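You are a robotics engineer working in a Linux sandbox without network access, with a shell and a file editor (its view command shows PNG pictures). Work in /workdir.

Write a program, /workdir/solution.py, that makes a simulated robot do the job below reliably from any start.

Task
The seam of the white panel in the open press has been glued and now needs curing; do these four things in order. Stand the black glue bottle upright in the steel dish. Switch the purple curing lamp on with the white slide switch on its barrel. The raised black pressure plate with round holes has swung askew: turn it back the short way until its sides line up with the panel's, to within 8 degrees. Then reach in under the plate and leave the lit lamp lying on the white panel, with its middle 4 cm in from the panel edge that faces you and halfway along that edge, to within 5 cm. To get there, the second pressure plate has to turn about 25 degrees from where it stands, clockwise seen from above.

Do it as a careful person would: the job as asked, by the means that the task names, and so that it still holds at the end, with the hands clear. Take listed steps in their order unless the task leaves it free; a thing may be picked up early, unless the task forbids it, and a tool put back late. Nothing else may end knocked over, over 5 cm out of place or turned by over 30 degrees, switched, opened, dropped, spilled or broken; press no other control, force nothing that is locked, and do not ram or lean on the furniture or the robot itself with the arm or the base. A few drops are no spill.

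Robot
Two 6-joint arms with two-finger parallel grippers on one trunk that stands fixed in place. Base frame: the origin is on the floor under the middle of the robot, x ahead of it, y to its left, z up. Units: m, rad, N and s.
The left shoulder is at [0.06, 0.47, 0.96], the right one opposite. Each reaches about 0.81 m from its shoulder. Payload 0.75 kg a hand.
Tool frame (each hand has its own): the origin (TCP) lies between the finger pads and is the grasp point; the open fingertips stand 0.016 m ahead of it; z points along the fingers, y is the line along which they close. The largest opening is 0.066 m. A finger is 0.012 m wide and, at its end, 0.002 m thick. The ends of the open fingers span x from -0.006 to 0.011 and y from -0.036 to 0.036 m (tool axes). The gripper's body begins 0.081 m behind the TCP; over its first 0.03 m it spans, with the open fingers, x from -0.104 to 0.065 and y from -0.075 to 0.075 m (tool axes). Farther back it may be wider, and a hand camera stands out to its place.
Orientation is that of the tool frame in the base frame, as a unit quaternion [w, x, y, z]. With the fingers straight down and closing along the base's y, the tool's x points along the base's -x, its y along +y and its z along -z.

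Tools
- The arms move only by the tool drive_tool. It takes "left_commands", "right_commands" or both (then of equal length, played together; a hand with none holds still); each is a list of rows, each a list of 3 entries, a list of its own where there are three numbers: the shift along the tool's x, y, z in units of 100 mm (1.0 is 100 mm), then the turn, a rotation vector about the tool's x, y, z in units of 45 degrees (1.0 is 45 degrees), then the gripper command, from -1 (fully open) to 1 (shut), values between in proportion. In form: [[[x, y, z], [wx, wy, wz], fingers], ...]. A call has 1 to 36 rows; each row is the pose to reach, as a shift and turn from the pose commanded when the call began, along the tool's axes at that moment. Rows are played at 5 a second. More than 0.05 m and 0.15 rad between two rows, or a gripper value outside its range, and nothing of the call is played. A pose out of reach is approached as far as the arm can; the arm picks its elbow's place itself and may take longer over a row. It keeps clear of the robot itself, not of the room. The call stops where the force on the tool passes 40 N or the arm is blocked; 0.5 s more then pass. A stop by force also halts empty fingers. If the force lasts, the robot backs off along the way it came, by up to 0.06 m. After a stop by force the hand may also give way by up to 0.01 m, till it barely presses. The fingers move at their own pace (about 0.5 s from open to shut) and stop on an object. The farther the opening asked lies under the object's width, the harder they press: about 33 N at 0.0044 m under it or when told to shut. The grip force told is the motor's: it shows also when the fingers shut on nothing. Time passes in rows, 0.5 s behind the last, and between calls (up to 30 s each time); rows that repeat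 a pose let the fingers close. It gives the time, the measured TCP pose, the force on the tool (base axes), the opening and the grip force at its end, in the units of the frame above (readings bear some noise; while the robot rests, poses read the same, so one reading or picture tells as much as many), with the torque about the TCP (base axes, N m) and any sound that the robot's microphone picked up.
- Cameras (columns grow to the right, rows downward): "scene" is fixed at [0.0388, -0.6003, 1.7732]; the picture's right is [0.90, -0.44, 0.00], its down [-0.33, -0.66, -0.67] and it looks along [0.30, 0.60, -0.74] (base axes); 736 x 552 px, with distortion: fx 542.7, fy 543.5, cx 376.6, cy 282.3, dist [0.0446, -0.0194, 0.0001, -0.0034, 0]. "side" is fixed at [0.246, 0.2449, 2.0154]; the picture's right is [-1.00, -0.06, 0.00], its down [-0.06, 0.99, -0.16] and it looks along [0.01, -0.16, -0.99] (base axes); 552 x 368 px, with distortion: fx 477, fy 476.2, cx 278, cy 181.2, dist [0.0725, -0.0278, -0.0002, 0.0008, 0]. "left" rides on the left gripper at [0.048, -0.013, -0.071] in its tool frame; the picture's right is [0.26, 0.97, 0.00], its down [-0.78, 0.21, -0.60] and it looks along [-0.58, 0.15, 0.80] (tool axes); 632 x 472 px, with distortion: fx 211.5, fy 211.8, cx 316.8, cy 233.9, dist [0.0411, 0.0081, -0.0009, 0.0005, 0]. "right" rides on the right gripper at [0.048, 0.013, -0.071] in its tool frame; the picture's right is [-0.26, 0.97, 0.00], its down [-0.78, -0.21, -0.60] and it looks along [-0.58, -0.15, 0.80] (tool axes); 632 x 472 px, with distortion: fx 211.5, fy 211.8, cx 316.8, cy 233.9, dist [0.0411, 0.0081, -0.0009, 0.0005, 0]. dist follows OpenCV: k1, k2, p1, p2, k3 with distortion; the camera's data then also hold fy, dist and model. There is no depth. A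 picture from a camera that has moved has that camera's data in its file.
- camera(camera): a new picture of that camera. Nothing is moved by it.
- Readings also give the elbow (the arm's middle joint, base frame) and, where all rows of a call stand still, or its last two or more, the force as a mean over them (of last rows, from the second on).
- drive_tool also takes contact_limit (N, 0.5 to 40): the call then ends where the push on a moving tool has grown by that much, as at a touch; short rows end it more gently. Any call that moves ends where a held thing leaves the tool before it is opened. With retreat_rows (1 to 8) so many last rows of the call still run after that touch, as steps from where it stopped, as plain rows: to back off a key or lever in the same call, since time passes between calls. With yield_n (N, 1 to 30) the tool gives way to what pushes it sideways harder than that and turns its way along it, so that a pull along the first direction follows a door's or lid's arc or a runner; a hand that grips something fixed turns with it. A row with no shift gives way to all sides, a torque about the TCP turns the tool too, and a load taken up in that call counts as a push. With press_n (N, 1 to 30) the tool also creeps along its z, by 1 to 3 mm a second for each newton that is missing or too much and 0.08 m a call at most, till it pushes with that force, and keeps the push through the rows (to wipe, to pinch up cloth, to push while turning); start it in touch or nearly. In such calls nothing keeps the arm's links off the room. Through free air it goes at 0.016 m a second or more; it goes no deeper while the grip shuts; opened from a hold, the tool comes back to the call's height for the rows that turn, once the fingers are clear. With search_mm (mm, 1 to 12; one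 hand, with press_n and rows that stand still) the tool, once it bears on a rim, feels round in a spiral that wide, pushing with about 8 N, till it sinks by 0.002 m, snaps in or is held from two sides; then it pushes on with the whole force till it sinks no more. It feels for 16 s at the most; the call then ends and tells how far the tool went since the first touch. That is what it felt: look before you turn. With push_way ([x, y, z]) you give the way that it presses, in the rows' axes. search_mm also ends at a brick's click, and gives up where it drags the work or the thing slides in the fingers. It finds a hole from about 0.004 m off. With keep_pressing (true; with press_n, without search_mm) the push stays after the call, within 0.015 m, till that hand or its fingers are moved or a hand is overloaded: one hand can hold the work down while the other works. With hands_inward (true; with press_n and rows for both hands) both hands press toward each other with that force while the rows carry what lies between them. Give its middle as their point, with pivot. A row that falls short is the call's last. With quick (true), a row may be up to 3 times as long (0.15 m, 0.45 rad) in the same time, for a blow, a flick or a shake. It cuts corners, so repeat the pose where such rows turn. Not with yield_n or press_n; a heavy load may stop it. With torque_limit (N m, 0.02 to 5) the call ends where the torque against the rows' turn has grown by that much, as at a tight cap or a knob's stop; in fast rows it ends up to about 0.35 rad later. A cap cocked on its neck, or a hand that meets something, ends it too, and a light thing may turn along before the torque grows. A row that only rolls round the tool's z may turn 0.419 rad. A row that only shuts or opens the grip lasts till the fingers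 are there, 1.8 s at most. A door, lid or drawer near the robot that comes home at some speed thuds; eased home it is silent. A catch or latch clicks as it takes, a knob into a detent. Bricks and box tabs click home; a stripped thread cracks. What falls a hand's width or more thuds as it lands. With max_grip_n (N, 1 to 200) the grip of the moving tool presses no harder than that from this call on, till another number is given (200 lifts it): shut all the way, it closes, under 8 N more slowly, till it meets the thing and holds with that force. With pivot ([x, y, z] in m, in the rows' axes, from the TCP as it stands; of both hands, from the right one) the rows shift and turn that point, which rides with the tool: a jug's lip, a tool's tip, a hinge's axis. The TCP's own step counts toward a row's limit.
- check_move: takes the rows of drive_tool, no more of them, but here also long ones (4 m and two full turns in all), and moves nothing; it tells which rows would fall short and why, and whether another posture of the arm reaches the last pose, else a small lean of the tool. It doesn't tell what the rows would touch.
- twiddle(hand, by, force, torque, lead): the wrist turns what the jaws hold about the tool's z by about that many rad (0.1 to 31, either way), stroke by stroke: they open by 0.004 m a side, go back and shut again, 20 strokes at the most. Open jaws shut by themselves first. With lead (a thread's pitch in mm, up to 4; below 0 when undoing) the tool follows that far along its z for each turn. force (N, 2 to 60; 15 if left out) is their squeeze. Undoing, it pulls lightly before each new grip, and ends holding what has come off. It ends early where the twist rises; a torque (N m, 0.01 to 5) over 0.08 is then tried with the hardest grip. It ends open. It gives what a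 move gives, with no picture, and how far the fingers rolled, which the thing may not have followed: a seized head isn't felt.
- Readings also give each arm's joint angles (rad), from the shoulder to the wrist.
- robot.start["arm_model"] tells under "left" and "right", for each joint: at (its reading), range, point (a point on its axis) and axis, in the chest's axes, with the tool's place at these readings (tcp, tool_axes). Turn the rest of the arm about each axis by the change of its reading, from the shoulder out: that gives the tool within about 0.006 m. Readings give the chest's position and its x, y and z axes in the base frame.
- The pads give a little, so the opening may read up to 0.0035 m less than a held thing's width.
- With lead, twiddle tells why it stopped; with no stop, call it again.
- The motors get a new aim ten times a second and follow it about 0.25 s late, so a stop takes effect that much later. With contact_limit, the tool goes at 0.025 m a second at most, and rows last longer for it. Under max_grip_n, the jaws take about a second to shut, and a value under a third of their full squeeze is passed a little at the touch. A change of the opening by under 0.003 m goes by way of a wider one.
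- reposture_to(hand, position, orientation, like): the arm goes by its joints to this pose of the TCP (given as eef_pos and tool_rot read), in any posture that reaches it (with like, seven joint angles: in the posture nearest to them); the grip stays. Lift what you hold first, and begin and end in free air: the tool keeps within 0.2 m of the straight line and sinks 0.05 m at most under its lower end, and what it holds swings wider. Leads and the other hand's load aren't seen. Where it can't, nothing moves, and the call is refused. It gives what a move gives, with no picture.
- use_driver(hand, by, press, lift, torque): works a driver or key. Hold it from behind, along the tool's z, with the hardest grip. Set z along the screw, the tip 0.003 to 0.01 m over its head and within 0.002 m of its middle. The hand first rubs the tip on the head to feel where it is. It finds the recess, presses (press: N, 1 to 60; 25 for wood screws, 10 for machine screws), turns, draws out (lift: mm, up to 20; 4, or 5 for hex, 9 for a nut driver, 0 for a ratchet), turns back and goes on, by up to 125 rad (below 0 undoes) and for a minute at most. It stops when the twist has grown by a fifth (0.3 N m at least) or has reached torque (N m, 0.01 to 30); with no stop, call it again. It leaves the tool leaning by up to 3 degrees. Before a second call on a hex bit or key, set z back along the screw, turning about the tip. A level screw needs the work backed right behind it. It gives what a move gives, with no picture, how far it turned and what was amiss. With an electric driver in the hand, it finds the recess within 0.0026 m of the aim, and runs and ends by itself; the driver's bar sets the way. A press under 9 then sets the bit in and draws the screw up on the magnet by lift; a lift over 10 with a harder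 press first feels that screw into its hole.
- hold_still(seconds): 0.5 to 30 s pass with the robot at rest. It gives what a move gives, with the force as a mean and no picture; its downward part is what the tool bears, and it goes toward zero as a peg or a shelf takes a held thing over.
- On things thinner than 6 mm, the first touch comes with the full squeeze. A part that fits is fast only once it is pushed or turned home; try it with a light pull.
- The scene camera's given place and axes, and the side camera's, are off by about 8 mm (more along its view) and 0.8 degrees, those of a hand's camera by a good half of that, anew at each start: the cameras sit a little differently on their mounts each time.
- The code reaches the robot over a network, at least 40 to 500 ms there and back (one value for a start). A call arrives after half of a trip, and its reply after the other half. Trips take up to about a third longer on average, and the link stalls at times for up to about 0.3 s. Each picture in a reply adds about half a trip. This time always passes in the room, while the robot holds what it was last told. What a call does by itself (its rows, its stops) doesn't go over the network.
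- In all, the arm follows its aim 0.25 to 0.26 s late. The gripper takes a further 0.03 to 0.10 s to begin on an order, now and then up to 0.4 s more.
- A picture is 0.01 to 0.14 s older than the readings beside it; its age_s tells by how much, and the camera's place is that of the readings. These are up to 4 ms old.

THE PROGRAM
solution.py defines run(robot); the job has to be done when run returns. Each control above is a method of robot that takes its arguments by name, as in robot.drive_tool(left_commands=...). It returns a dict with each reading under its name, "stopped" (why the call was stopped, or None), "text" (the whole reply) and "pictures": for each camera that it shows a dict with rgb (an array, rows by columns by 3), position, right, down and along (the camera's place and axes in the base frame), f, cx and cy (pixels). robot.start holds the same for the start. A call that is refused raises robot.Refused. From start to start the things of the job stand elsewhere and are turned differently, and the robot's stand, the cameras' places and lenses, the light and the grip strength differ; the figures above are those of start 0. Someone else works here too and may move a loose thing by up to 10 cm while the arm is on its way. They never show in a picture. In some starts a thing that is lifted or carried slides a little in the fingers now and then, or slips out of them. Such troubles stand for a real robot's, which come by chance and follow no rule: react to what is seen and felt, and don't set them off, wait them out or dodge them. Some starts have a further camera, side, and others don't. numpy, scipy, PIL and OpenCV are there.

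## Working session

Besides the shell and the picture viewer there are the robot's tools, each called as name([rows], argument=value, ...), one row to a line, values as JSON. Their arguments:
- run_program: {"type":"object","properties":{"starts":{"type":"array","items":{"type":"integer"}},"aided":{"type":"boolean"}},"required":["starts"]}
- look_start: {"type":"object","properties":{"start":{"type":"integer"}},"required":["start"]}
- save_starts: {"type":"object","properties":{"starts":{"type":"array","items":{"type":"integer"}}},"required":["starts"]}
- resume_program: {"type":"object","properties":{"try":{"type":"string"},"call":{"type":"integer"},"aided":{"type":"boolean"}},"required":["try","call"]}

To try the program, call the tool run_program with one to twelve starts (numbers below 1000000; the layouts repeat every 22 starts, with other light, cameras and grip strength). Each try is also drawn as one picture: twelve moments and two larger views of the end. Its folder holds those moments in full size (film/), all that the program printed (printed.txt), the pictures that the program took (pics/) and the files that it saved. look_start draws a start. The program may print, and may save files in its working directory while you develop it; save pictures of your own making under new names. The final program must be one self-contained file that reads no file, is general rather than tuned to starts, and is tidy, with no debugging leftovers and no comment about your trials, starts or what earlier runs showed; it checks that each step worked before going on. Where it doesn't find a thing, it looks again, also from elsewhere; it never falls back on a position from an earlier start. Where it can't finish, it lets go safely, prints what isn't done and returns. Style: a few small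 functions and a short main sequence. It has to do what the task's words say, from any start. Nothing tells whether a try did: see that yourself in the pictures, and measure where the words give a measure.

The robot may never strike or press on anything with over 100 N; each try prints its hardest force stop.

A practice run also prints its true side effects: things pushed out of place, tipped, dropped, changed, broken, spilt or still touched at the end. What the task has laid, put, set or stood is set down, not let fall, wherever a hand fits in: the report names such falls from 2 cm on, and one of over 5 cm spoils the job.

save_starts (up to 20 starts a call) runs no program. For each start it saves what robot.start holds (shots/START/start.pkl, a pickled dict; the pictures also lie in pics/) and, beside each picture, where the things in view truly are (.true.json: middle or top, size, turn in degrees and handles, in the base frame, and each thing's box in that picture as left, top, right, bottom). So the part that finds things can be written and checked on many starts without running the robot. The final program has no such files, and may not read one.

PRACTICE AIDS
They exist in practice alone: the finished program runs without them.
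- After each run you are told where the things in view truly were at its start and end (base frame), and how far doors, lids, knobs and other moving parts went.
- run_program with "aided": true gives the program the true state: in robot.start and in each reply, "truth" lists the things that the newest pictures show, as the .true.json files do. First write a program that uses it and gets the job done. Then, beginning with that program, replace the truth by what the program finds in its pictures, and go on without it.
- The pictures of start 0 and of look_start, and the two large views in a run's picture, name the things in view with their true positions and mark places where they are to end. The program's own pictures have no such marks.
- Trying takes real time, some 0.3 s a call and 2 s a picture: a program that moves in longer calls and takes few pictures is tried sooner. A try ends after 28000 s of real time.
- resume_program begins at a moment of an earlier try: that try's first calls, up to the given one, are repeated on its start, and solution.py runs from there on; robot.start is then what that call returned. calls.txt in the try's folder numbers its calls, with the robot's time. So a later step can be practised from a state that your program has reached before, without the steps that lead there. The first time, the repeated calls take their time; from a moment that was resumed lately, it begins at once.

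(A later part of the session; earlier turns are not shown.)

run_program(starts=[66,67,68,69,70,71,72,73,74,75,76,77])

```text
start 66: the program ran to its end; ended at 384 s after 204 calls; force stops 0; side effects: none; picture: runs/024_start66/film.png
truly, at the start (base frame, m): glue bottle middle [0.302, 0.158, 0.861], turned -55.0 degrees; kitting dish middle [0.42, 0.308, 0.821], turned 135.0 degrees; curing lamp switch middle [0.314, -0.14, 0.83], slid to 0.0 (shut 0.0, open 0.008); second pressure plate middle [0.504, -0.007, 1.109], turned to 25.0 degrees (shut 0.0, open 360.0); curing lamp middle [0.322, -0.14, 0.813], turned 178.0 degrees; finished cover panel middle [0.504, -0.007, 0.981], turned 0.0 degrees; lid middle [0.302, 0.158, 0.918], turned -55.0 degrees; second front lifting shoe middle [0.504, -0.147, 0.968], slid to -0.0 (shut 0.0, open 0.022); second back lifting shoe middle [0.504, 0.133, 0.968], slid to -0.0 (shut 0.0, open 0.022)
truly, at the end (base frame, m): glue bottle middle [0.415, 0.299, 0.875], turned -67.0 degrees; kitting dish middle [0.42, 0.308, 0.821], turned 135.0 degrees; curing lamp switch middle [0.428, -0.006, 1.016], slid to 0.008 (shut 0.0, open 0.008); second pressure plate middle [0.504, -0.007, 1.109], turned to -1.6 degrees (shut 0.0, open 360.0); curing lamp middle [0.412, -0.006, 0.999], turned 0.0 degrees; finished cover panel middle [0.504, -0.007, 0.981], turned 0.0 degrees; lid middle [0.415, 0.299, 0.932], turned -67.0 degrees; second front lifting shoe middle [0.504, -0.147, 0.968], slid to -0.0 (shut 0.0, open 0.022); second back lifting shoe middle [0.504, 0.133, 0.968], slid to -0.0 (shut 0.0, open 0.022); second left lifting shoe middle [0.364, -0.007, 0.968], slid to -0.0 (shut 0.0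, open 0.022); second press ram middle [0.502, -0.007, 1.217], slid to 0.11 (shut -0.008, open 0.11)
truly, parts that move: curing lamp switch slides from 0 (shut) to 8 (open) mm: 0 at the start, 0 to 8 on the way, 8 at the end; second pressure plate turns from 0 (shut) to 360 (open) degrees: 25 at the start, -1.6 to 25 on the way, -1.6 at the end; second front lifting shoe slides from 0 (shut) to 22 (open) mm: -0 at the start, -0 to -0 on the way, -0 at the end; second back lifting shoe slides from 0 (shut) to 22 (open) mm: -0 at the start, -0 to -0 on the way, -0 at the end; second left lifting shoe slides from 0 (shut) to 22 (open) mm: -0 at the start, -0 to -0 on the way, -0 at the end; second press ram slides from -8 (shut) to 110 (open) mm: 110 at the start, 110 to 110 on the way, 110 at the end; second turntable turns from 0 (shut) to 360 (open) degrees: 0 at the start, 0 to 0 on the way, -0 at the end
Setback: the thing is not in front of the hand.

start 67: the program ran to its end; ended at 310 s after 189 calls; force stops 0; side effects: none; picture: runs/024_start67/film.png
truly, at the start (base frame, m): glue bottle middle [0.364, 0.063, 0.861], turned 65.0 degrees; kitting dish middle [0.39, 0.359, 0.821], turned 79.0 degrees; curing lamp switch middle [0.351, -0.093, 0.83], slid to 0.0 (shut 0.0, open 0.008); second pressure plate middle [0.504, -0.007, 1.109], turned to 25.0 degrees (shut 0.0, open 360.0); curing lamp middle [0.345, -0.087, 0.813], turned -48.0 degrees; finished cover panel middle [0.504, -0.007, 0.981], turned 0.0 degrees; second front lifting shoe middle [0.504, -0.147, 0.968], slid to -0.0 (shut 0.0, open 0.022); second back lifting shoe middle [0.504, 0.133, 0.968], slid to -0.0 (shut 0.0, open 0.022)
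truly, at the end (base frame, m): glue bottle middle [0.391, 0.356, 0.875], turned 136.0 degrees; kitting dish middle [0.39, 0.359, 0.821], turned 79.0 degrees; curing lamp switch middle [0.423, -0.007, 1.016], slid to 0.008 (shut 0.0, open 0.008); second pressure plate middle [0.504, -0.007, 1.109], turned to 0.8 degrees (shut 0.0, open 360.0); curing lamp middle [0.407, -0.007, 0.999], turned 0.0 degrees; finished cover panel middle [0.504, -0.007, 0.981], turned 0.0 degrees; second front lifting shoe middle [0.504, -0.147, 0.968], slid to -0.0 (shut 0.0, open 0.022); second back lifting shoe middle [0.504, 0.133, 0.968], slid to -0.0 (shut 0.0, open 0.022); second left lifting shoe middle [0.364, -0.007, 0.968], slid to -0.0 (shut 0.0, open 0.022); second press ram middle [0.502, -0.007, 1.217], slid to 0.11 (shut -0.008, open 0.11)
truly, parts that move: curing lamp switch slides from 0 (shut) to 8 (open) mm: 0 at the start, 0 to 8 on the way, 8 at the end; second pressure plate turns from 0 (shut) to 360 (open) degrees: 25 at the start, 0.8 to 25 on the way, 0.8 at the end; second front lifting shoe slides from 0 (shut) to 22 (open) mm: -0 at the start, -0 to -0 on the way, -0 at the end; second back lifting shoe slides from 0 (shut) to 22 (open) mm: -0 at the start, -0 to -0 on the way, -0 at the end; second left lifting shoe slides from 0 (shut) to 22 (open) mm: -0 at the start, -0 to -0 on the way, -0 at the end; second press ram slides from -8 (shut) to 110 (open) mm: 110 at the start, 110 to 110 on the way, 110 at the end; second turntable turns from 0 (shut) to 360 (open) degrees: 0 at the start, 0 to 0 on the way, -0 at the end; second right lifting shoe slides from 0 (shut) to 22 (open) mm: -0 at the start, -0 to -0 on the way, -0 at the end

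start 68: the program ran to its end; ended at 377 s after 210 calls; force stops 0; side effects: none; picture: runs/024_start68/film.png
truly, at the start (base frame, m): glue bottle middle [0.383, 0.091, 0.861], turned 29.0 degrees; kitting dish middle [0.36, 0.246, 0.821], turned 152.0 degrees; curing lamp switch middle [0.307, -0.053, 0.83], slid to 0.0 (shut 0.0, open 0.008); second pressure plate middle [0.504, -0.057, 1.109], turned to 25.0 degrees (shut 0.0, open 360.0); curing lamp middle [0.304, -0.046, 0.813], turned -67.0 degrees; finished cover panel middle [0.504, -0.057, 0.981], turned 0.0 degrees; second full-turn button middle [0.532, 0.419, 1.223], slid to -0.0 (shut 0.0, open 0.004); second speed switch middle [0.54, 0.504, 1.227], turned to 90.0 degrees (shut 0.0, open 90.0); second zero button middle [0.532, 0.589, 1.223], slid to -0.0 (shut 0.0, open 0.004); second front lifting shoe middle [0.504, -0.197, 0.968], slid to -0.0 (shut 0.0, open 0.022); lid middle [0.383, 0.091, 0.918], turned 29.0 degrees; second back lifting shoe middle [0.504, 0.083, 0.968], slid to -0.0 (shut 0.0, open 0.022)
truly, at the end (base frame, m): glue bottle middle [0.357, 0.241, 0.875], turned 52.0 degrees; kitting dish middle [0.36, 0.246, 0.821], turned 152.0 degrees; curing lamp switch middle [0.428, -0.058, 1.016], slid to 0.008 (shut 0.0, open 0.008); second pressure plate middle [0.504, -0.057, 1.109], turned to -2.2 degrees (shut 0.0, open 360.0); curing lamp middle [0.412, -0.058, 0.999], turned 0.0 degrees; finished cover panel middle [0.504, -0.057, 0.981], turned 0.0 degrees; lid middle [0.357, 0.241, 0.932], turned 52.0 degrees; second full-turn button middle [0.532, 0.419, 1.223], slid to -0.0 (shut 0.0, open 0.004); second speed switch middle [0.54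, 0.504, 1.227], turned to 90.0 degrees (shut 0.0, open 90.0); second front lifting shoe middle [0.504, -0.197, 0.968], slid to -0.0 (shut 0.0, open 0.022); second zero button middle [0.532, 0.589, 1.223], slid to -0.0 (shut 0.0, open 0.004); second left lifting shoe middle [0.364, -0.057, 0.968], slid to -0.0 (shut 0.0, open 0.022); second press ram middle [0.502, -0.057, 1.217], slid to 0.11 (shut -0.008, open 0.11); second back lifting shoe middle [0.504, 0.083, 0.968], slid to -0.0 (shut 0.0, open 0.022); second turntable middle [0.504, -0.057, 0.944], turned to 0.0 degrees (shut 0.0, open 360.0)
truly, parts that move: curing lamp switch slides from 0 (shut) to 8 (open) mm: 0 at the start, 0 to 8 on the way, 8 at the end; second pressure plate turns from 0 (shut) to 360 (open) degrees: 25 at the start, -2.4 to 25 on the way, -2.2 at the end; second full-turn button slides from 0 (shut) to 4 (open) mm: -0 at the start, -0 to -0 on the way, -0 at the end; second speed switch turns from 0 (shut) to 90 (open) degrees: 90 at the start, 90 to 90 on the way, 90 at the end; second zero button slides from 0 (shut) to 4 (open) mm: -0 at the start, -0 to -0 on the way, -0 at the end; second front lifting shoe slides from 0 (shut) to 22 (open) mm: -0 at the start, -0 to -0 on the way, -0 at the end; second back lifting shoe slides from 0 (shut) to 22 (open) mm: -0 at the start, -0 to -0 on the way, -0 at the end; second left lifting shoe slides from 0 (shut) to 22 (open) mm: -0 at the start, -0 to -0 on the way, -0 at the end

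start 69: the program ran to its end; ended at 335 s after 200 calls; force stops 0; side effects: none; picture: runs/024_start69/film.png
truly, at the start (base frame, m): glue bottle middle [0.41, 0.144, 0.861], turned 155.0 degrees; kitting dish middle [0.375, 0.326, 0.821], turned 54.0 degrees; curing lamp switch middle [0.363, 0.049, 0.83], slid to 0.0 (shut 0.0, open 0.008); second pressure plate middle [0.554, 0.043, 1.109], turned to 25.0 degrees (shut 0.0, open 360.0); curing lamp middle [0.371, 0.051, 0.813], turned -166.0 degrees; finished cover panel middle [0.554, 0.043, 0.981], turned 0.0 degrees; lid middle [0.41, 0.144, 0.918], turned 155.0 degrees; second back lifting shoe middle [0.554, 0.183, 0.968], slid to -0.0 (shut 0.0, open 0.022)
truly, at the end (base frame, m): glue bottle middle [0.376, 0.324, 0.875], turned -169.0 degrees; kitting dish middle [0.375, 0.326, 0.821], turned 54.0 degrees; curing lamp switch middle [0.47, 0.043, 1.016], slid to 0.008 (shut 0.0, open 0.008); second pressure plate middle [0.554, 0.043, 1.109], turned to 0.6 degrees (shut 0.0, open 360.0); curing lamp middle [0.454, 0.043, 0.999], turned 0.0 degrees; finished cover panel middle [0.554, 0.043, 0.981], turned 0.0 degrees; lid middle [0.376, 0.324, 0.932], turned -169.0 degrees; second back lifting shoe middle [0.554, 0.183, 0.968], slid to -0.0 (shut 0.0, open 0.022); second left lifting shoe middle [0.414, 0.043, 0.968], slid to -0.0 (shut 0.0, open 0.022); second front lifting shoe middle [0.554, -0.097, 0.968], slid to -0.0 (shut 0.0, open 0.022); second press ram middle [0.552, 0.043, 1.217], slid to 0.11 (shut -0.008, open 0.11)
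truly, parts that move: curing lamp switch slides from 0 (shut) to 8 (open) mm: 0 at the start, 0 to 8 on the way, 8 at the end; second pressure plate turns from 0 (shut) to 360 (open) degrees: 25 at the start, 0.6 to 25 on the way, 0.6 at the end; second back lifting shoe slides from 0 (shut) to 22 (open) mm: -0 at the start, -0 to -0 on the way, -0 at the end; second left lifting shoe slides from 0 (shut) to 22 (open) mm: -0 at the start, -0 to -0 on the way, -0 at the end; second press ram slides from -8 (shut) to 110 (open) mm: 110 at the start, 110 to 110 on the way, 110 at the end; second front lifting shoe slides from 0 (shut) to 22 (open) mm: -0 at the start, -0 to -0 on the way, -0 at the end; second turntable turns from 0 (shut) to 360 (open) degrees: 0 at the start, 0 to 0 on the way, -0 at the end

start 70: the program ran to its end; ended at 365 s after 202 calls; force stops 0; side effects: none; picture: runs/024_start70/film.png
truly, at the start (base frame, m): glue bottle middle [0.282, 0.119, 0.861], turned -72.0 degrees; kitting dish middle [0.44, 0.221, 0.821], turned 156.0 degrees; curing lamp switch middle [0.349, -0.088, 0.83], slid to 0.0 (shut 0.0, open 0.008); second pressure plate middle [0.504, -0.007, 1.109], turned to 25.0 degrees (shut 0.0, open 360.0); curing lamp middle [0.354, -0.081, 0.813], turned -126.0 degrees; finished cover panel middle [0.504, -0.007, 0.981], turned 0.0 degrees; lid middle [0.282, 0.119, 0.918], turned -72.0 degrees; second front lifting shoe middle [0.504, -0.147, 0.968], slid to -0.0 (shut 0.0, open 0.022); second back lifting shoe middle [0.504, 0.133, 0.968], slid to -0.0 (shut 0.0, open 0.022)
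truly, at the end (base frame, m): glue bottle middle [0.44, 0.221, 0.875], turned -69.0 degrees; kitting dish middle [0.44, 0.221, 0.821], turned 156.0 degrees; second pressure plate middle [0.504, -0.007, 1.109], turned to 2.3 degrees (shut 0.0, open 360.0); curing lamp middle [0.408, -0.006, 0.999], turned 1.0 degrees; finished cover panel middle [0.504, -0.007, 0.981], turned 0.0 degrees; lid middle [0.44, 0.221, 0.932], turned -69.0 degrees; second front lifting shoe middle [0.504, -0.147, 0.968], slid to -0.0 (shut 0.0, open 0.022); second back lifting shoe middle [0.504, 0.133, 0.968], slid to -0.0 (shut 0.0, open 0.022); second left lifting shoe middle [0.364, -0.007, 0.968], slid to -0.0 (shut 0.0, open 0.022); second press ram middle [0.502, -0.007, 1.217], slid to 0.11 (shut -0.008, open 0.11)
truly, parts that move: curing lamp switch slides from 0 (shut) to 8 (open) mm: 0 at the start, 0 to 8 on the way, 8 at the end; second pressure plate turns from 0 (shut) to 360 (open) degrees: 25 at the start, 2.3 to 25 on the way, 2.3 at the end; second front lifting shoe slides from 0 (shut) to 22 (open) mm: -0 at the start, -0 to -0 on the way, -0 at the end; second back lifting shoe slides from 0 (shut) to 22 (open) mm: -0 at the start, -0 to -0 on the way, -0 at the end; second left lifting shoe slides from 0 (shut) to 22 (open) mm: -0 at the start, -0 to -0 on the way, -0 at the end; second press ram slides from -8 (shut) to 110 (open) mm: 110 at the start, 110 to 110 on the way, 110 at the end; second turntable turns from 0 (shut) to 360 (open) degrees: 0 at the start, 0 to 0 on the way, -0 at the end; second right lifting shoe slides from 0 (shut) to 22 (open) mm: -0 at the start, -0 to -0 on the way, -0 at the end

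start 71: the program ran to its end; ended at 347 s after 200 calls; force stops 0; side effects: none; picture: runs/024_start71/film.png
truly, at the start (base frame, m): glue bottle middle [0.271, 0.14, 0.861], turned 99.0 degrees; kitting dish middle [0.401, 0.392, 0.821], turned -88.0 degrees; curing lamp switch middle [0.356, -0.1, 0.83], slid to 0.0 (shut 0.0, open 0.008); second pressure plate middle [0.504, 0.043, 1.109], turned to 25.0 degrees (shut 0.0, open 360.0); curing lamp middle [0.358, -0.092, 0.813], turned -108.0 degrees; finished cover panel middle [0.504, 0.043, 0.981], turned 0.0 degrees; lid middle [0.271, 0.14, 0.918], turned 99.0 degrees
truly, at the end (base frame, m): glue bottle middle [0.398, 0.39, 0.875], turned 135.0 degrees; kitting dish middle [0.401, 0.392, 0.821], turned -88.0 degrees; curing lamp switch middle [0.427, 0.045, 1.016], slid to 0.008 (shut 0.0, open 0.008); second pressure plate middle [0.504, 0.043, 1.109], turned to 0.3 degrees (shut 0.0, open 360.0); curing lamp middle [0.411, 0.045, 0.999], turned 1.0 degrees; finished cover panel middle [0.504, 0.043, 0.981], turned 0.0 degrees; lid middle [0.398, 0.39, 0.932], turned 135.0 degrees; second back lifting shoe middle [0.504, 0.183, 0.968], slid to -0.0 (shut 0.0, open 0.022); second left lifting shoe middle [0.364, 0.043, 0.968], slid to -0.0 (shut 0.0, open 0.022); second press ram middle [0.502, 0.043, 1.217], slid to 0.11 (shut -0.008, open 0.11); second front lifting shoe middle [0.504, -0.097, 0.968], slid to -0.0 (shut 0.0, open 0.022); second turntable middle [0.504, 0.043, 0.944], turned to 0.0 degrees (shut 0.0, open 360.0)
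truly, parts that move: curing lamp switch slides from 0 (shut) to 8 (open) mm: 0 at the start, 0 to 8 on the way, 8 at the end; second pressure plate turns from 0 (shut) to 360 (open) degrees: 25 at the start, 0.3 to 25 on the way, 0.3 at the end; second left lifting shoe slides from 0 (shut) to 22 (open) mm: -0 at the start, -0 to -0 on the way, -0 at the end; second press ram slides from -8 (shut) to 110 (open) mm: 110 at the start, 110 to 110 on the way, 110 at the end; second turntable turns from 0 (shut) to 360 (open) degrees: 0 at the start, 0 to 0 on the way, 0 at the end; second back lifting shoe slides from 0 (shut) to 22 (open) mm: -0 at the start, -0 to -0 on the way, -0 at the end; second front lifting shoe slides from 0 (shut) to 22 (open) mm: -0 at the start, -0 to -0 on the way, -0 at the end
Setback: the thing has been moved.
Setback: the thing is not in front of the hand.
Setback: the thing has been moved.

start 72: the program ran to its end; ended at 384 s after 206 calls; force stops 0; side effects: none; picture: runs/024_start72/film.png
truly, at the start (base frame, m): glue bottle middle [0.43, 0.043, 0.861], turned -125.0 degrees; kitting dish middle [0.397, 0.219, 0.821], turned 107.0 degrees; curing lamp switch middle [0.343, -0.111, 0.83], slid to 0.0 (shut 0.0, open 0.008); second pressure plate middle [0.504, -0.107, 1.109], turned to 25.0 degrees (shut 0.0, open 360.0); curing lamp middle [0.336, -0.116, 0.813], turned 36.0 degrees; finished cover panel middle [0.504, -0.107, 0.981], turned 0.0 degrees; second speed switch middle [0.54, 0.454, 1.227], turned to 90.0 degrees (shut 0.0, open 90.0); second full-turn button middle [0.532, 0.369, 1.223], slid to -0.0 (shut 0.0, open 0.004); second front lifting shoe middle [0.504, -0.247,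 0.968], slid to -0.0 (shut 0.0, open 0.022); second left lifting shoe middle [0.364, -0.107, 0.968], slid to -0.0 (shut 0.0, open 0.022); second press ram middle [0.502, -0.107, 1.217], slid to 0.11 (shut -0.008, open 0.11)
truly, at the end (base frame, m): glue bottle middle [0.4, 0.216, 0.875], turned -102.0 degrees; kitting dish middle [0.397, 0.219, 0.821], turned 107.0 degrees; curing lamp switch middle [0.422, -0.105, 1.016], slid to 0.008 (shut 0.0, open 0.008); second pressure plate middle [0.504, -0.107, 1.109], turned to 2.5 degrees (shut 0.0, open 360.0); curing lamp middle [0.406, -0.105, 0.999], turned 0.0 degrees; finished cover panel middle [0.504, -0.107, 0.981], turned 0.0 degrees; second full-turn button middle [0.532, 0.369, 1.223], slid to -0.0 (shut 0.0, open 0.004); lid middle [0.4, 0.216, 0.932], turned -102.0 degrees; second speed switch middle [0.54, 0.454, 1.227], turned to 90.0 degrees (shut 0.0, open 90.0); second front lifting shoe middle [0.504, -0.247, 0.968], slid to -0.0 (shut 0.0, open 0.022); second left lifting shoe middle [0.364, -0.107, 0.968], slid to -0.0 (shut 0.0, open 0.022); second press ram middle [0.502, -0.107, 1.217], slid to 0.11 (shut -0.008, open 0.11); second turntable middle [0.504, -0.107, 0.944], turned to -0.0 degrees (shut 0.0, open 360.0); second back lifting shoe middle [0.504, 0.033, 0.968], slid to -0.0 (shut 0.0, open 0.022)
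truly, parts that move: curing lamp switch slides from 0 (shut) to 8 (open) mm: 0 at the start, 0 to 8 on the way, 8 at the end; second pressure plate turns from 0 (shut) to 360 (open) degrees: 25 at the start, 2.4 to 25 on the way, 2.5 at the end; second speed switch turns from 0 (shut) to 90 (open) degrees: 90 at the start, 90 to 90 on the way, 90 at the end; second full-turn button slides from 0 (shut) to 4 (open) mm: -0 at the start, -0 to -0 on the way, -0 at the end; second front lifting shoe slides from 0 (shut) to 22 (open) mm: -0 at the start, -0 to -0 on the way, -0 at the end; second left lifting shoe slides from 0 (shut) to 22 (open) mm: -0 at the start, -0 to -0 on the way, -0 at the end; second press ram slides from -8 (shut) to 110 (open) mm: 110 at the start, 110 to 110 on the way, 110 at the end; second back lifting shoe slides from 0 (shut) to 22 (open) mm: -0 at the start, -0 to -0 on the way, -0 at the end

start 73: the program ran to its end; ended at 398 s after 189 calls; force stops 0; side effects: none; picture: runs/024_start73/film.png
truly, at the start (base frame, m): glue bottle middle [0.436, 0.089, 0.861], turned 43.0 degrees; kitting dish middle [0.39, 0.264, 0.821], turned 115.0 degrees; curing lamp switch middle [0.247, -0.154, 0.83], slid to 0.0 (shut 0.0, open 0.008); second pressure plate middle [0.504, -0.057, 1.109], turned to 25.0 degrees (shut 0.0, open 360.0); curing lamp middle [0.249, -0.146, 0.813], turned -103.0 degrees; finished cover panel middle [0.504, -0.057, 0.981], turned 0.0 degrees; second full-turn button middle [0.532, 0.419, 1.223], slid to -0.0 (shut 0.0, open 0.004); second speed switch middle [0.54, 0.504, 1.227], turned to 90.0 degrees (shut 0.0, open 90.0); second front lifting shoe middle [0.504, -0.197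, 0.968], slid to -0.0 (shut 0.0, open 0.022); lid middle [0.436, 0.089, 0.918], turned 43.0 degrees; second back lifting shoe middle [0.504, 0.083, 0.968], slid to -0.0 (shut 0.0, open 0.022)
truly, at the end (base frame, m): glue bottle middle [0.464, 0.203, 0.875], turned 43.0 degrees; kitting dish middle [0.463, 0.205, 0.821], turned 115.0 degrees; curing lamp switch middle [0.425, -0.054, 1.016], slid to 0.008 (shut 0.0, open 0.008); second pressure plate middle [0.504, -0.057, 1.109], turned to 2.5 degrees (shut 0.0, open 360.0); curing lamp middle [0.409, -0.054, 0.999], turned 1.0 degrees; finished cover panel middle [0.504, -0.057, 0.981], turned 0.0 degrees; second full-turn button middle [0.532, 0.419, 1.223], slid to -0.0 (shut 0.0, open 0.004); second speed switch middle [0.54, 0.504, 1.227], turned to 90.0 degrees (shut 0.0, open 90.0); lid middle [0.464, 0.203, 0.932], turned 43.0 degrees; second front lifting shoe middle [0.504, -0.197, 0.968], slid to -0.0 (shut 0.0, open 0.022); second left lifting shoe middle [0.364, -0.057, 0.968], slid to -0.0 (shut 0.0, open 0.022); second press ram middle [0.502, -0.057, 1.217], slid to 0.11 (shut -0.008, open 0.11); second back lifting shoe middle [0.504, 0.083, 0.968], slid to -0.0 (shut 0.0, open 0.022); second turntable middle [0.504, -0.057, 0.944], turned to 0.0 degrees (shut 0.0, open 360.0)
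truly, parts that move: curing lamp switch slides from 0 (shut) to 8 (open) mm: 0 at the start, 0 to 8 on the way, 8 at the end; second pressure plate turns from 0 (shut) to 360 (open) degrees: 25 at the start, 2.1 to 25 on the way, 2.5 at the end; second full-turn button slides from 0 (shut) to 4 (open) mm: -0 at the start, -0 to -0 on the way, -0 at the end; second speed switch turns from 0 (shut) to 90 (open) degrees: 90 at the start, 90 to 90 on the way, 90 at the end; second front lifting shoe slides from 0 (shut) to 22 (open) mm: -0 at the start, -0 to -0 on the way, -0 at the end; second back lifting shoe slides from 0 (shut) to 22 (open) mm: -0 at the start, -0 to -0 on the way, -0 at the end; second left lifting shoe slides from 0 (shut) to 22 (open) mm: -0 at the start, -0 to -0 on the way, -0 at the end; second press ram slides from -8 (shut) to 110 (open) mm: 110 at the start, 110 to 110 on the way, 110 at the end
Setback: the thing is not in front of the hand.

start 74: the program ran to its end; ended at 404 s after 213 calls; force stops 0; side effects: none; picture: runs/024_start74/film.png
truly, at the start (base frame, m): glue bottle middle [0.242, 0.088, 0.861], turned 178.0 degrees; kitting dish middle [0.303, 0.298, 0.821], turned -83.0 degrees; curing lamp switch middle [0.313, -0.056, 0.83], slid to 0.0 (shut 0.0, open 0.008); second pressure plate middle [0.504, -0.007, 1.109], turned to 25.0 degrees (shut 0.0, open 360.0); curing lamp middle [0.307, -0.062, 0.813], turned 47.0 degrees; finished cover panel middle [0.504, -0.007, 0.981], turned 0.0 degrees; second full-turn button middle [0.532, 0.469, 1.223], slid to -0.0 (shut 0.0, open 0.004); second front lifting shoe middle [0.504, -0.147, 0.968], slid to -0.0 (shut 0.0, open 0.022);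 second back lifting shoe middle [0.504, 0.133, 0.968], slid to -0.0 (shut 0.0, open 0.022)
truly, at the end (base frame, m): glue bottle middle [0.304, 0.298, 0.875], turned -170.0 degrees; kitting dish middle [0.303, 0.298, 0.821], turned -83.0 degrees; curing lamp switch middle [0.421, -0.003, 1.016], slid to 0.008 (shut 0.0, open 0.008); second pressure plate middle [0.504, -0.007, 1.109], turned to 2.0 degrees (shut 0.0, open 360.0); curing lamp middle [0.405, -0.003, 0.999], turned 0.0 degrees; finished cover panel middle [0.504, -0.007, 0.981], turned 0.0 degrees; lid middle [0.304, 0.298, 0.932], turned -170.0 degrees; second full-turn button middle [0.532, 0.469, 1.223], slid to -0.0 (shut 0.0, open 0.004); second front lifting shoe middle [0.504, -0.147, 0.968], slid to -0.0 (shut 0.0, open 0.022); second back lifting shoe middle [0.504, 0.133, 0.968], slid to -0.0 (shut 0.0, open 0.022); second left lifting shoe middle [0.364, -0.007, 0.968], slid to -0.0 (shut 0.0, open 0.022); second press ram middle [0.502, -0.007, 1.217], slid to 0.11 (shut -0.008, open 0.11)
truly, parts that move: curing lamp switch slides from 0 (shut) to 8 (open) mm: 0 at the start, 0 to 8 on the way, 8 at the end; second pressure plate turns from 0 (shut) to 360 (open) degrees: 25 at the start, 2 to 25 on the way, 2 at the end; second full-turn button slides from 0 (shut) to 4 (open) mm: -0 at the start, -0 to -0 on the way, -0 at the end; second front lifting shoe slides from 0 (shut) to 22 (open) mm: -0 at the start, -0 to -0 on the way, -0 at the end; second back lifting shoe slides from 0 (shut) to 22 (open) mm: -0 at the start, -0 to -0 on the way, -0 at the end; second left lifting shoe slides from 0 (shut) to 22 (open) mm: -0 at the start, -0 to -0 on the way, -0 at the end; second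 press ram slides from -8 (shut) to 110 (open) mm: 110 at the start, 110 to 110 on the way, 110 at the end; second turntable turns from 0 (shut) to 360 (open) degrees: 0 at the start, 0 to 0 on the way, 0 at the end

start 75: the program ran to its end; ended at 353 s after 193 calls; force stops 0; side effects: none; picture: runs/024_start75/film.png
truly, at the start (base frame, m): glue bottle middle [0.25, 0.035, 0.861], turned 86.0 degrees; kitting dish middle [0.354, 0.173, 0.821], turned -103.0 degrees; curing lamp switch middle [0.332, -0.181, 0.83], slid to 0.0 (shut 0.0, open 0.008); second pressure plate middle [0.504, -0.207, 1.109], turned to 25.0 degrees (shut 0.0, open 360.0); curing lamp middle [0.324, -0.18, 0.813], turned -6.0 degrees; finished cover panel middle [0.504, -0.207, 0.981], turned 0.0 degrees; second speed switch middle [0.54, 0.354, 1.227], turned to 90.0 degrees (shut 0.0, open 90.0); second front lifting shoe middle [0.504, -0.347, 0.968], slid to -0.0 (shut 0.0, open 0.022); second full-turn button middle [0.532, 0.269, 1.223], slid to -0.0 (shut 0.0, open 0.004); second left lifting shoe middle [0.364, -0.207, 0.968], slid to -0.0 (shut 0.0, open 0.022); second press ram middle [0.502, -0.207, 1.217], slid to 0.11 (shut -0.008, open 0.11); second turntable middle [0.504, -0.207, 0.944], turned to 0.0 degrees (shut 0.0, open 360.0)
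truly, at the end (base frame, m): glue bottle middle [0.353, 0.169, 0.875], turned 122.0 degrees; kitting dish middle [0.354, 0.173, 0.821], turned -103.0 degrees; curing lamp switch middle [0.422, -0.205, 1.016], slid to 0.008 (shut 0.0, open 0.008); second pressure plate middle [0.504, -0.207, 1.109], turned to -1.2 degrees (shut 0.0, open 360.0); curing lamp middle [0.406, -0.205, 0.999], turned 1.0 degrees; finished cover panel middle [0.504, -0.207, 0.981], turned 0.0 degrees; second left lifting shoe middle [0.364, -0.207, 0.968], slid to -0.0 (shut 0.0, open 0.022); second speed switch middle [0.54, 0.354, 1.227], turned to 90.0 degrees (shut 0.0, open 90.0); second full-turn button middle [0.532, 0.269, 1.223], slid to -0.0 (shut 0.0, open 0.004); second press ram middle [0.502, -0.207, 1.217], slid to 0.11 (shut -0.008, open 0.11); second front lifting shoe middle [0.504, -0.347, 0.968], slid to -0.0 (shut 0.0, open 0.022); lid middle [0.353, 0.169, 0.932], turned 122.0 degrees; second turntable middle [0.504, -0.207, 0.944], turned to 0.0 degrees (shut 0.0, open 360.0); second back lifting shoe middle [0.504, -0.067, 0.968], slid to -0.0 (shut 0.0, open 0.022); second right lifting shoe middle [0.644, -0.207, 0.968], slid to -0.0 (shut 0.0, open 0.022)
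truly, parts that move: curing lamp switch slides from 0 (shut) to 8 (open) mm: 0 at the start, 0 to 8 on the way, 8 at the end; second pressure plate turns from 0 (shut) to 360 (open) degrees: 25 at the start, -1.2 to 25 on the way, -1.2 at the end; second speed switch turns from 0 (shut) to 90 (open) degrees: 90 at the start, 90 to 90 on the way, 90 at the end; second front lifting shoe slides from 0 (shut) to 22 (open) mm: -0 at the start, -0 to -0 on the way, -0 at the end; second full-turn button slides from 0 (shut) to 4 (open) mm: -0 at the start, -0 to -0 on the way, -0 at the end; second left lifting shoe slides from 0 (shut) to 22 (open) mm: -0 at the start, -0 to -0 on the way, -0 at the end; second press ram slides from -8 (shut) to 110 (open) mm: 110 at the start, 110 to 110 on the way, 110 at the end; second turntable turns from 0 (shut) to 360 (open) degrees: 0 at the start, 0 to 0 on the way, 0 at the end

start 76: the program ran to its end; ended at 335 s after 188 calls; force stops 0; side effects: none; picture: runs/024_start76/film.png
truly, at the start (base frame, m): glue bottle middle [0.316, 0.072, 0.861], turned -59.0 degrees; kitting dish middle [0.428, 0.228, 0.821], turned 101.0 degrees; curing lamp switch middle [0.242, -0.024, 0.83], slid to 0.0 (shut 0.0, open 0.008); second pressure plate middle [0.504, -0.007, 1.109], turned to 25.0 degrees (shut 0.0, open 360.0); curing lamp middle [0.241, -0.032, 0.813], turned 82.0 degrees; finished cover panel middle [0.504, -0.007, 0.981], turned 0.0 degrees; second front lifting shoe middle [0.504, -0.147, 0.968], slid to -0.0 (shut 0.0, open 0.022)
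truly, at the end (base frame, m): glue bottle middle [0.431, 0.231, 0.875], turned -69.0 degrees; kitting dish middle [0.428, 0.228, 0.821], turned 101.0 degrees; curing lamp switch middle [0.424, -0.007, 1.016], slid to 0.008 (shut 0.0, open 0.008); second pressure plate middle [0.504, -0.007, 1.109], turned to 0.7 degrees (shut 0.0, open 360.0); curing lamp middle [0.408, -0.006, 0.999], turned 0.0 degrees; finished cover panel middle [0.504, -0.007, 0.981], turned 0.0 degrees; lid middle [0.431, 0.231, 0.932], turned -69.0 degrees; second front lifting shoe middle [0.504, -0.147, 0.968], slid to -0.0 (shut 0.0, open 0.022); second back lifting shoe middle [0.504, 0.133, 0.968], slid to -0.0 (shut 0.0, open 0.022); second left lifting shoe middle [0.364, -0.007, 0.968], slid to -0.0 (shut 0.0, open 0.022); second press ram middle [0.502, -0.007, 1.217], slid to 0.11 (shut -0.008, open 0.11)
truly, parts that move: curing lamp switch slides from 0 (shut) to 8 (open) mm: 0 at the start, 0 to 8 on the way, 8 at the end; second pressure plate turns from 0 (shut) to 360 (open) degrees: 25 at the start, 0.7 to 25 on the way, 0.7 at the end; second front lifting shoe slides from 0 (shut) to 22 (open) mm: -0 at the start, -0 to -0 on the way, -0 at the end; second left lifting shoe slides from 0 (shut) to 22 (open) mm: -0 at the start, -0 to -0 on the way, -0 at the end; second press ram slides from -8 (shut) to 110 (open) mm: 110 at the start, 110 to 110 on the way, 110 at the end; second back lifting shoe slides from 0 (shut) to 22 (open) mm: -0 at the start, -0 to -0 on the way, -0 at the end; second turntable turns from 0 (shut) to 360 (open) degrees: 0 at the start, 0 to 0 on the way, 0 at the end

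start 77: the program ran to its end; ended at 363 s after 195 calls; force stops 0; side effects: none; picture: runs/024_start77/film.png
truly, at the start (base frame, m): glue bottle middle [0.377, 0.074, 0.861], turned -95.0 degrees; kitting dish middle [0.403, 0.279, 0.821], turned -41.0 degrees; curing lamp switch middle [0.348, -0.12, 0.83], slid to 0.0 (shut 0.0, open 0.008); second pressure plate middle [0.504, -0.057, 1.109], turned to 25.0 degrees (shut 0.0, open 360.0); curing lamp middle [0.345, -0.127, 0.813], turned 61.0 degrees; finished cover panel middle [0.504, -0.057, 0.981], turned 0.0 degrees; second front lifting shoe middle [0.504, -0.197, 0.968], slid to -0.0 (shut 0.0, open 0.022); lid middle [0.377, 0.074, 0.918], turned -95.0 degrees; second back lifting shoe middle [0.504, 0.083, 0.968], slid to -0.0 (shut 0.0, open 0.022)
truly, at the end (base frame, m): glue bottle middle [0.409, 0.278, 0.875], turned -59.0 degrees; kitting dish middle [0.403, 0.279, 0.821], turned -41.0 degrees; curing lamp switch middle [0.428, -0.055, 1.016], slid to 0.008 (shut 0.0, open 0.008); second pressure plate middle [0.504, -0.057, 1.109], turned to 1.2 degrees (shut 0.0, open 360.0); curing lamp middle [0.412, -0.055, 0.999], turned 0.0 degrees; finished cover panel middle [0.504, -0.057, 0.981], turned 0.0 degrees; lid middle [0.409, 0.278, 0.932], turned -59.0 degrees; second front lifting shoe middle [0.504, -0.197, 0.968], slid to -0.0 (shut 0.0, open 0.022); second left lifting shoe middle [0.364, -0.057, 0.968], slid to -0.0 (shut 0.0, open 0.022); second press ram middle [0.502, -0.057, 1.217], slid to 0.11 (shut -0.008, open 0.11); second back lifting shoe middle [0.504, 0.083, 0.968], slid to -0.0 (shut 0.0, open 0.022); second turntable middle [0.504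, -0.057, 0.944], turned to -0.0 degrees (shut 0.0, open 360.0)
truly, parts that move: curing lamp switch slides from 0 (shut) to 8 (open) mm: 0 at the start, 0 to 8 on the way, 8 at the end; second pressure plate turns from 0 (shut) to 360 (open) degrees: 25 at the start, 1 to 25 on the way, 1.2 at the end; second front lifting shoe slides from 0 (shut) to 22 (open) mm: -0 at the start, -0 to -0 on the way, -0 at the end; second back lifting shoe slides from 0 (shut) to 22 (open) mm: -0 at the start, -0 to -0 on the way, -0 at the end; second left lifting shoe slides from 0 (shut) to 22 (open) mm: -0 at the start, -0 to -0 on the way, -0 at the end; second press ram slides from -8 (shut) to 110 (open) mm: 110 at the start, 110 to 110 on the way, 110 at the end; second turntable turns from 0 (shut) to 360 (open) degrees: 0 at the start, 0 to 0 on the way, -0 at the end
```

View /workdir/runs/024_start73/film.png

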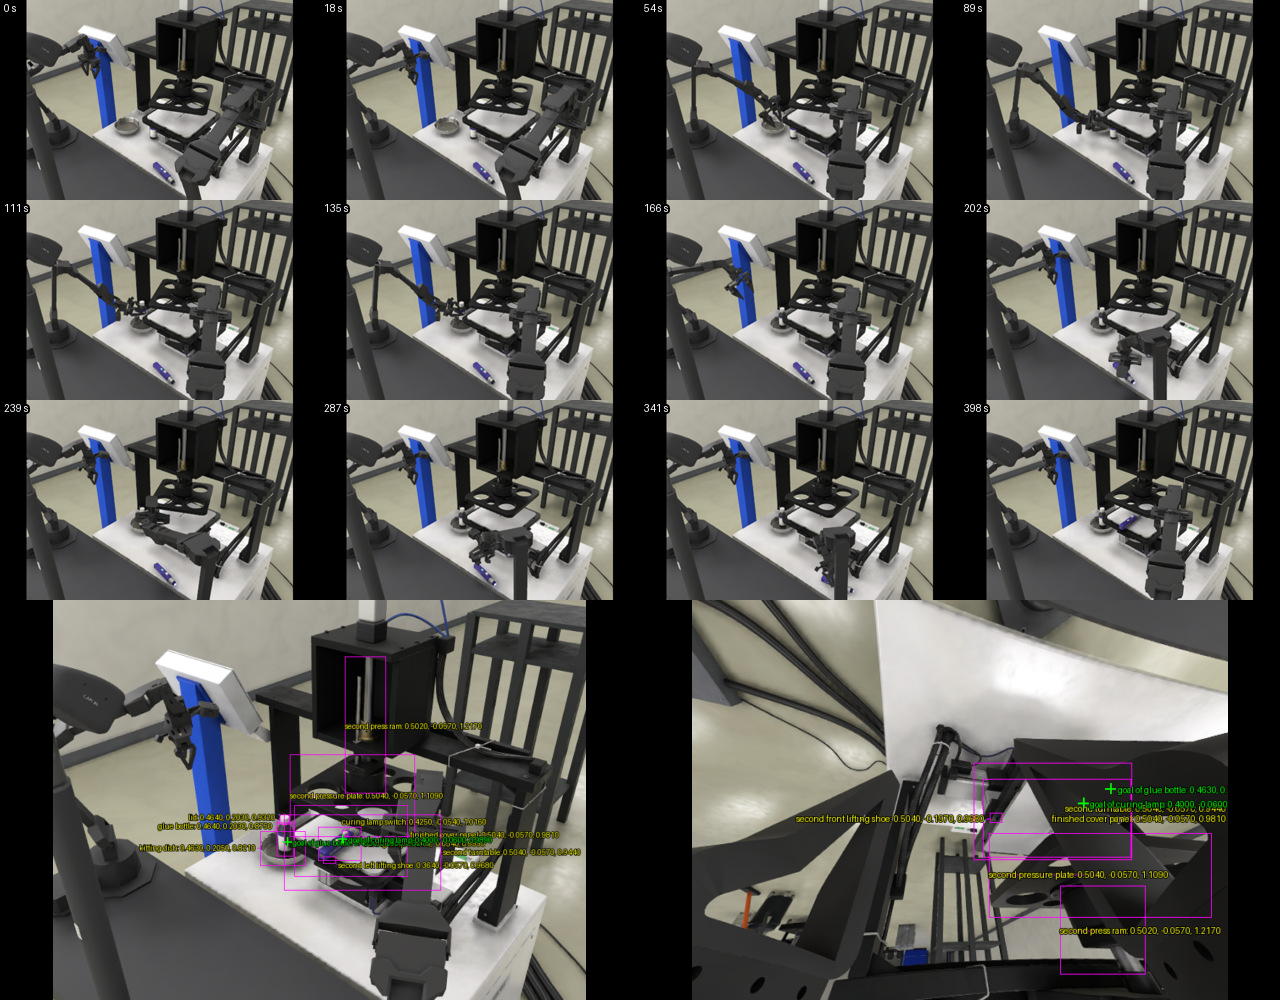

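View /workdir/runs/024_start71/film.png

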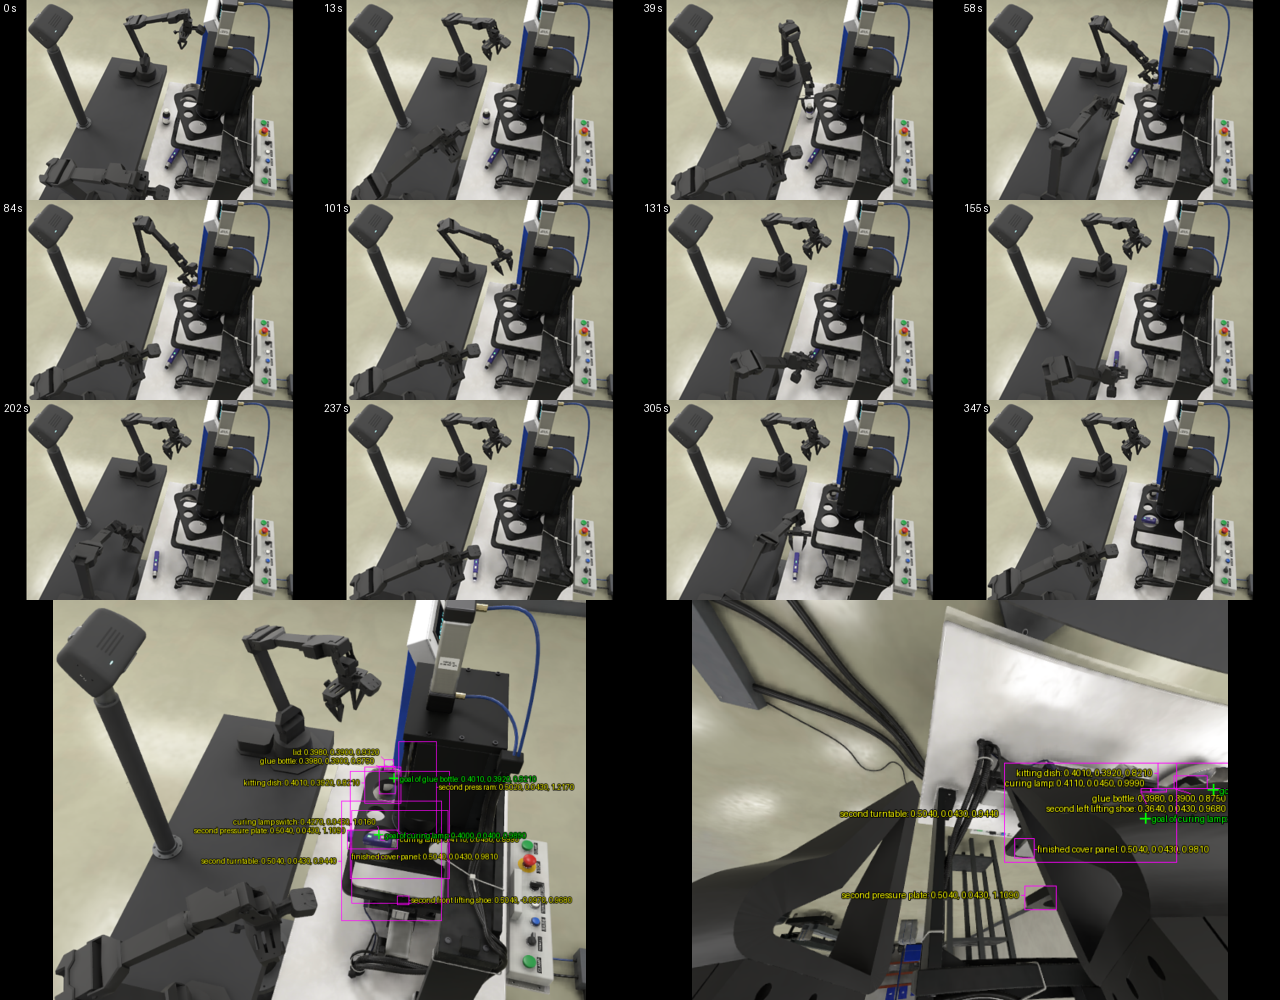

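```bash
cd /workdir/runs; for s in 66 71 73; do echo == $s; cat 024_start$s/printed.txt; ls 024_start$s/pics/*.png | wc -l; done; head -30 024_start73/calls.txt | cut -c1-150; ls 024_start73/pics | head -80 | tr '\n' ' '
```

```text
== 66
Setback: the thing is not in front of the hand.
44
== 71
Setback: the thing has been moved.
Setback: the thing is not in front of the hand.
Setback: the thing has been moved.
48
== 73
Setback: the thing is not in front of the hand.
42
1 0.4 s camera
2 0.9 s camera
3 7.6 s drive_tool
4 8.0 s camera
5 18.1 s drive_tool
6 21.4 s drive_tool
7 21.7 s camera
8 29.0 s drive_tool
9 32.1 s drive_tool
10 32.4 s camera
11 45.1 s drive_tool
12 45.4 s camera
13 53.6 s drive_tool
14 53.9 s camera
15 58.2 s drive_tool
16 58.5 s camera
17 67.9 s drive_tool
18 68.2 s camera
19 72.4 s drive_tool
20 72.8 s camera
21 80.7 s drive_tool
22 82.8 s drive_tool
23 83.1 s camera
24 89.5 s drive_tool
25 89.7 s camera
26 91.8 s drive_tool
27 93.2 s drive_tool
28 95.0 s drive_tool
29 96.2 s drive_tool
30 96.5 s camera
000_left.json 000_left.png 000_right.json 000_right.png 000_scene.json 000_scene.png 000_side.json 000_side.png 001_scene.json 001_scene.png 002_side.json 002_side.png 005_left.json 005_left.png 009_right.json 009_right.png 013_left.json 013_left.png 016_left.json 016_left.png 019_left.json 019_left.png 021_left.json 021_left.png 024_left.json 024_left.png 026_left.json 026_left.png 030_left.json 030_left.png 033_left.json 033_left.png 039_left.json 039_left.png 048_left.json 048_left.png 052_right.json 052_right.png 076_left.json 076_left.png 081_left.json 081_left.png 086_right.json 086_right.png 090_right.json 090_right.png 092_right.json 092_right.png 116_right.json 116_right.png 123_right.json 123_right.png 137_right.json 137_right.png 141_right.json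 141_right.png 144_right.json 144_right.png 147_right.json 147_right.png 152_right.json 152_right.png 157_right.json 157_right.png 161_right.json 161_right.png 170_right.json 170_right.png 176_right.json 176_right.png 181_right.json 181_right.png 184_right.json 184_right.png 195_right.json 195_right.png 201_right.json 201_right.png 205_right.json 205_right.png 
```

```bash
cd /workdir/runs; grep camera 024_start71/calls.txt | awk '{printf "%s:%s ",$1,$2}'; echo; ls 024_start71/pics/*.png | xargs -n1 basename | tr '\n' ' '; python - <<'E'
import glob,cv2,numpy as np,os
def mont(d,names,out,cols=4,w=400):
    ims=[]
    for n in names:
        im=cv2.imread(f'{d}/pics/{n}');im=cv2.resize(im,(w,w*3//4));cv2.putText(im,n,(4,16),0,.55,(0,255,255),2);ims.append(im)
    while len(ims)%cols: ims.append(0*ims[0])
    cv2.imwrite(out,np.vstack([np.hstack(ims[i:i+cols]) for i in range(0,len(ims),cols)]))
n=sorted(map(os.path.basename,glob.glob('024_start71/pics/*right.png')))
mont('024_start71',n[-20:-4],'/workdir/m1.png')
n=sorted(map(os.path.basename,glob.glob('024_start73/pics/*left.png')))
mont('024_start73',n[2:14],'/workdir/m2.png')
E
```

```text
1:0.3 2:0.4 4:6.5 7:12.7 10:18.3 12:25.8 14:29.5 20:36.9 25:42.7 28:46.3 30:52.0 33:62.1 58:93.2 62:101.5 65:110.3 69:123.1 72:131.0 77:136.8 82:142.6 91:149.9 96:157.7 98:163.0 100:165.9 103:173.3 105:179.2 107:181.9 109:187.9 111:192.0 113:194.9 116:202.3 118:207.8 120:210.8 138:228.3 144:246.6 157:272.7 160:282.1 163:289.4 167:299.3 169:304.9 175:311.2 180:317.1 185:323.4 194:330.9 199:343.3 
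000_left.png 000_right.png 000_scene.png 000_side.png 001_scene.png 002_side.png 005_left.png 009_right.png 013_left.png 016_left.png 018_left.png 025_left.png 031_left.png 035_left.png 038_right.png 042_right.png 072_left.png 078_left.png 082_right.png 088_right.png 092_right.png 097_right.png 103_right.png 113_right.png 119_right.png 121_right.png 124_right.png 127_right.png 130_right.png 132_right.png 134_right.png 137_right.png 139_right.png 143_right.png 145_right.png 147_right.png 167_right.png 174_left.png 189_left.png 192_left.png 196_right.png 200_right.png 203_right.png 209_right.png 214_right.png 220_right.png 229_right.png 235_left.png 
```

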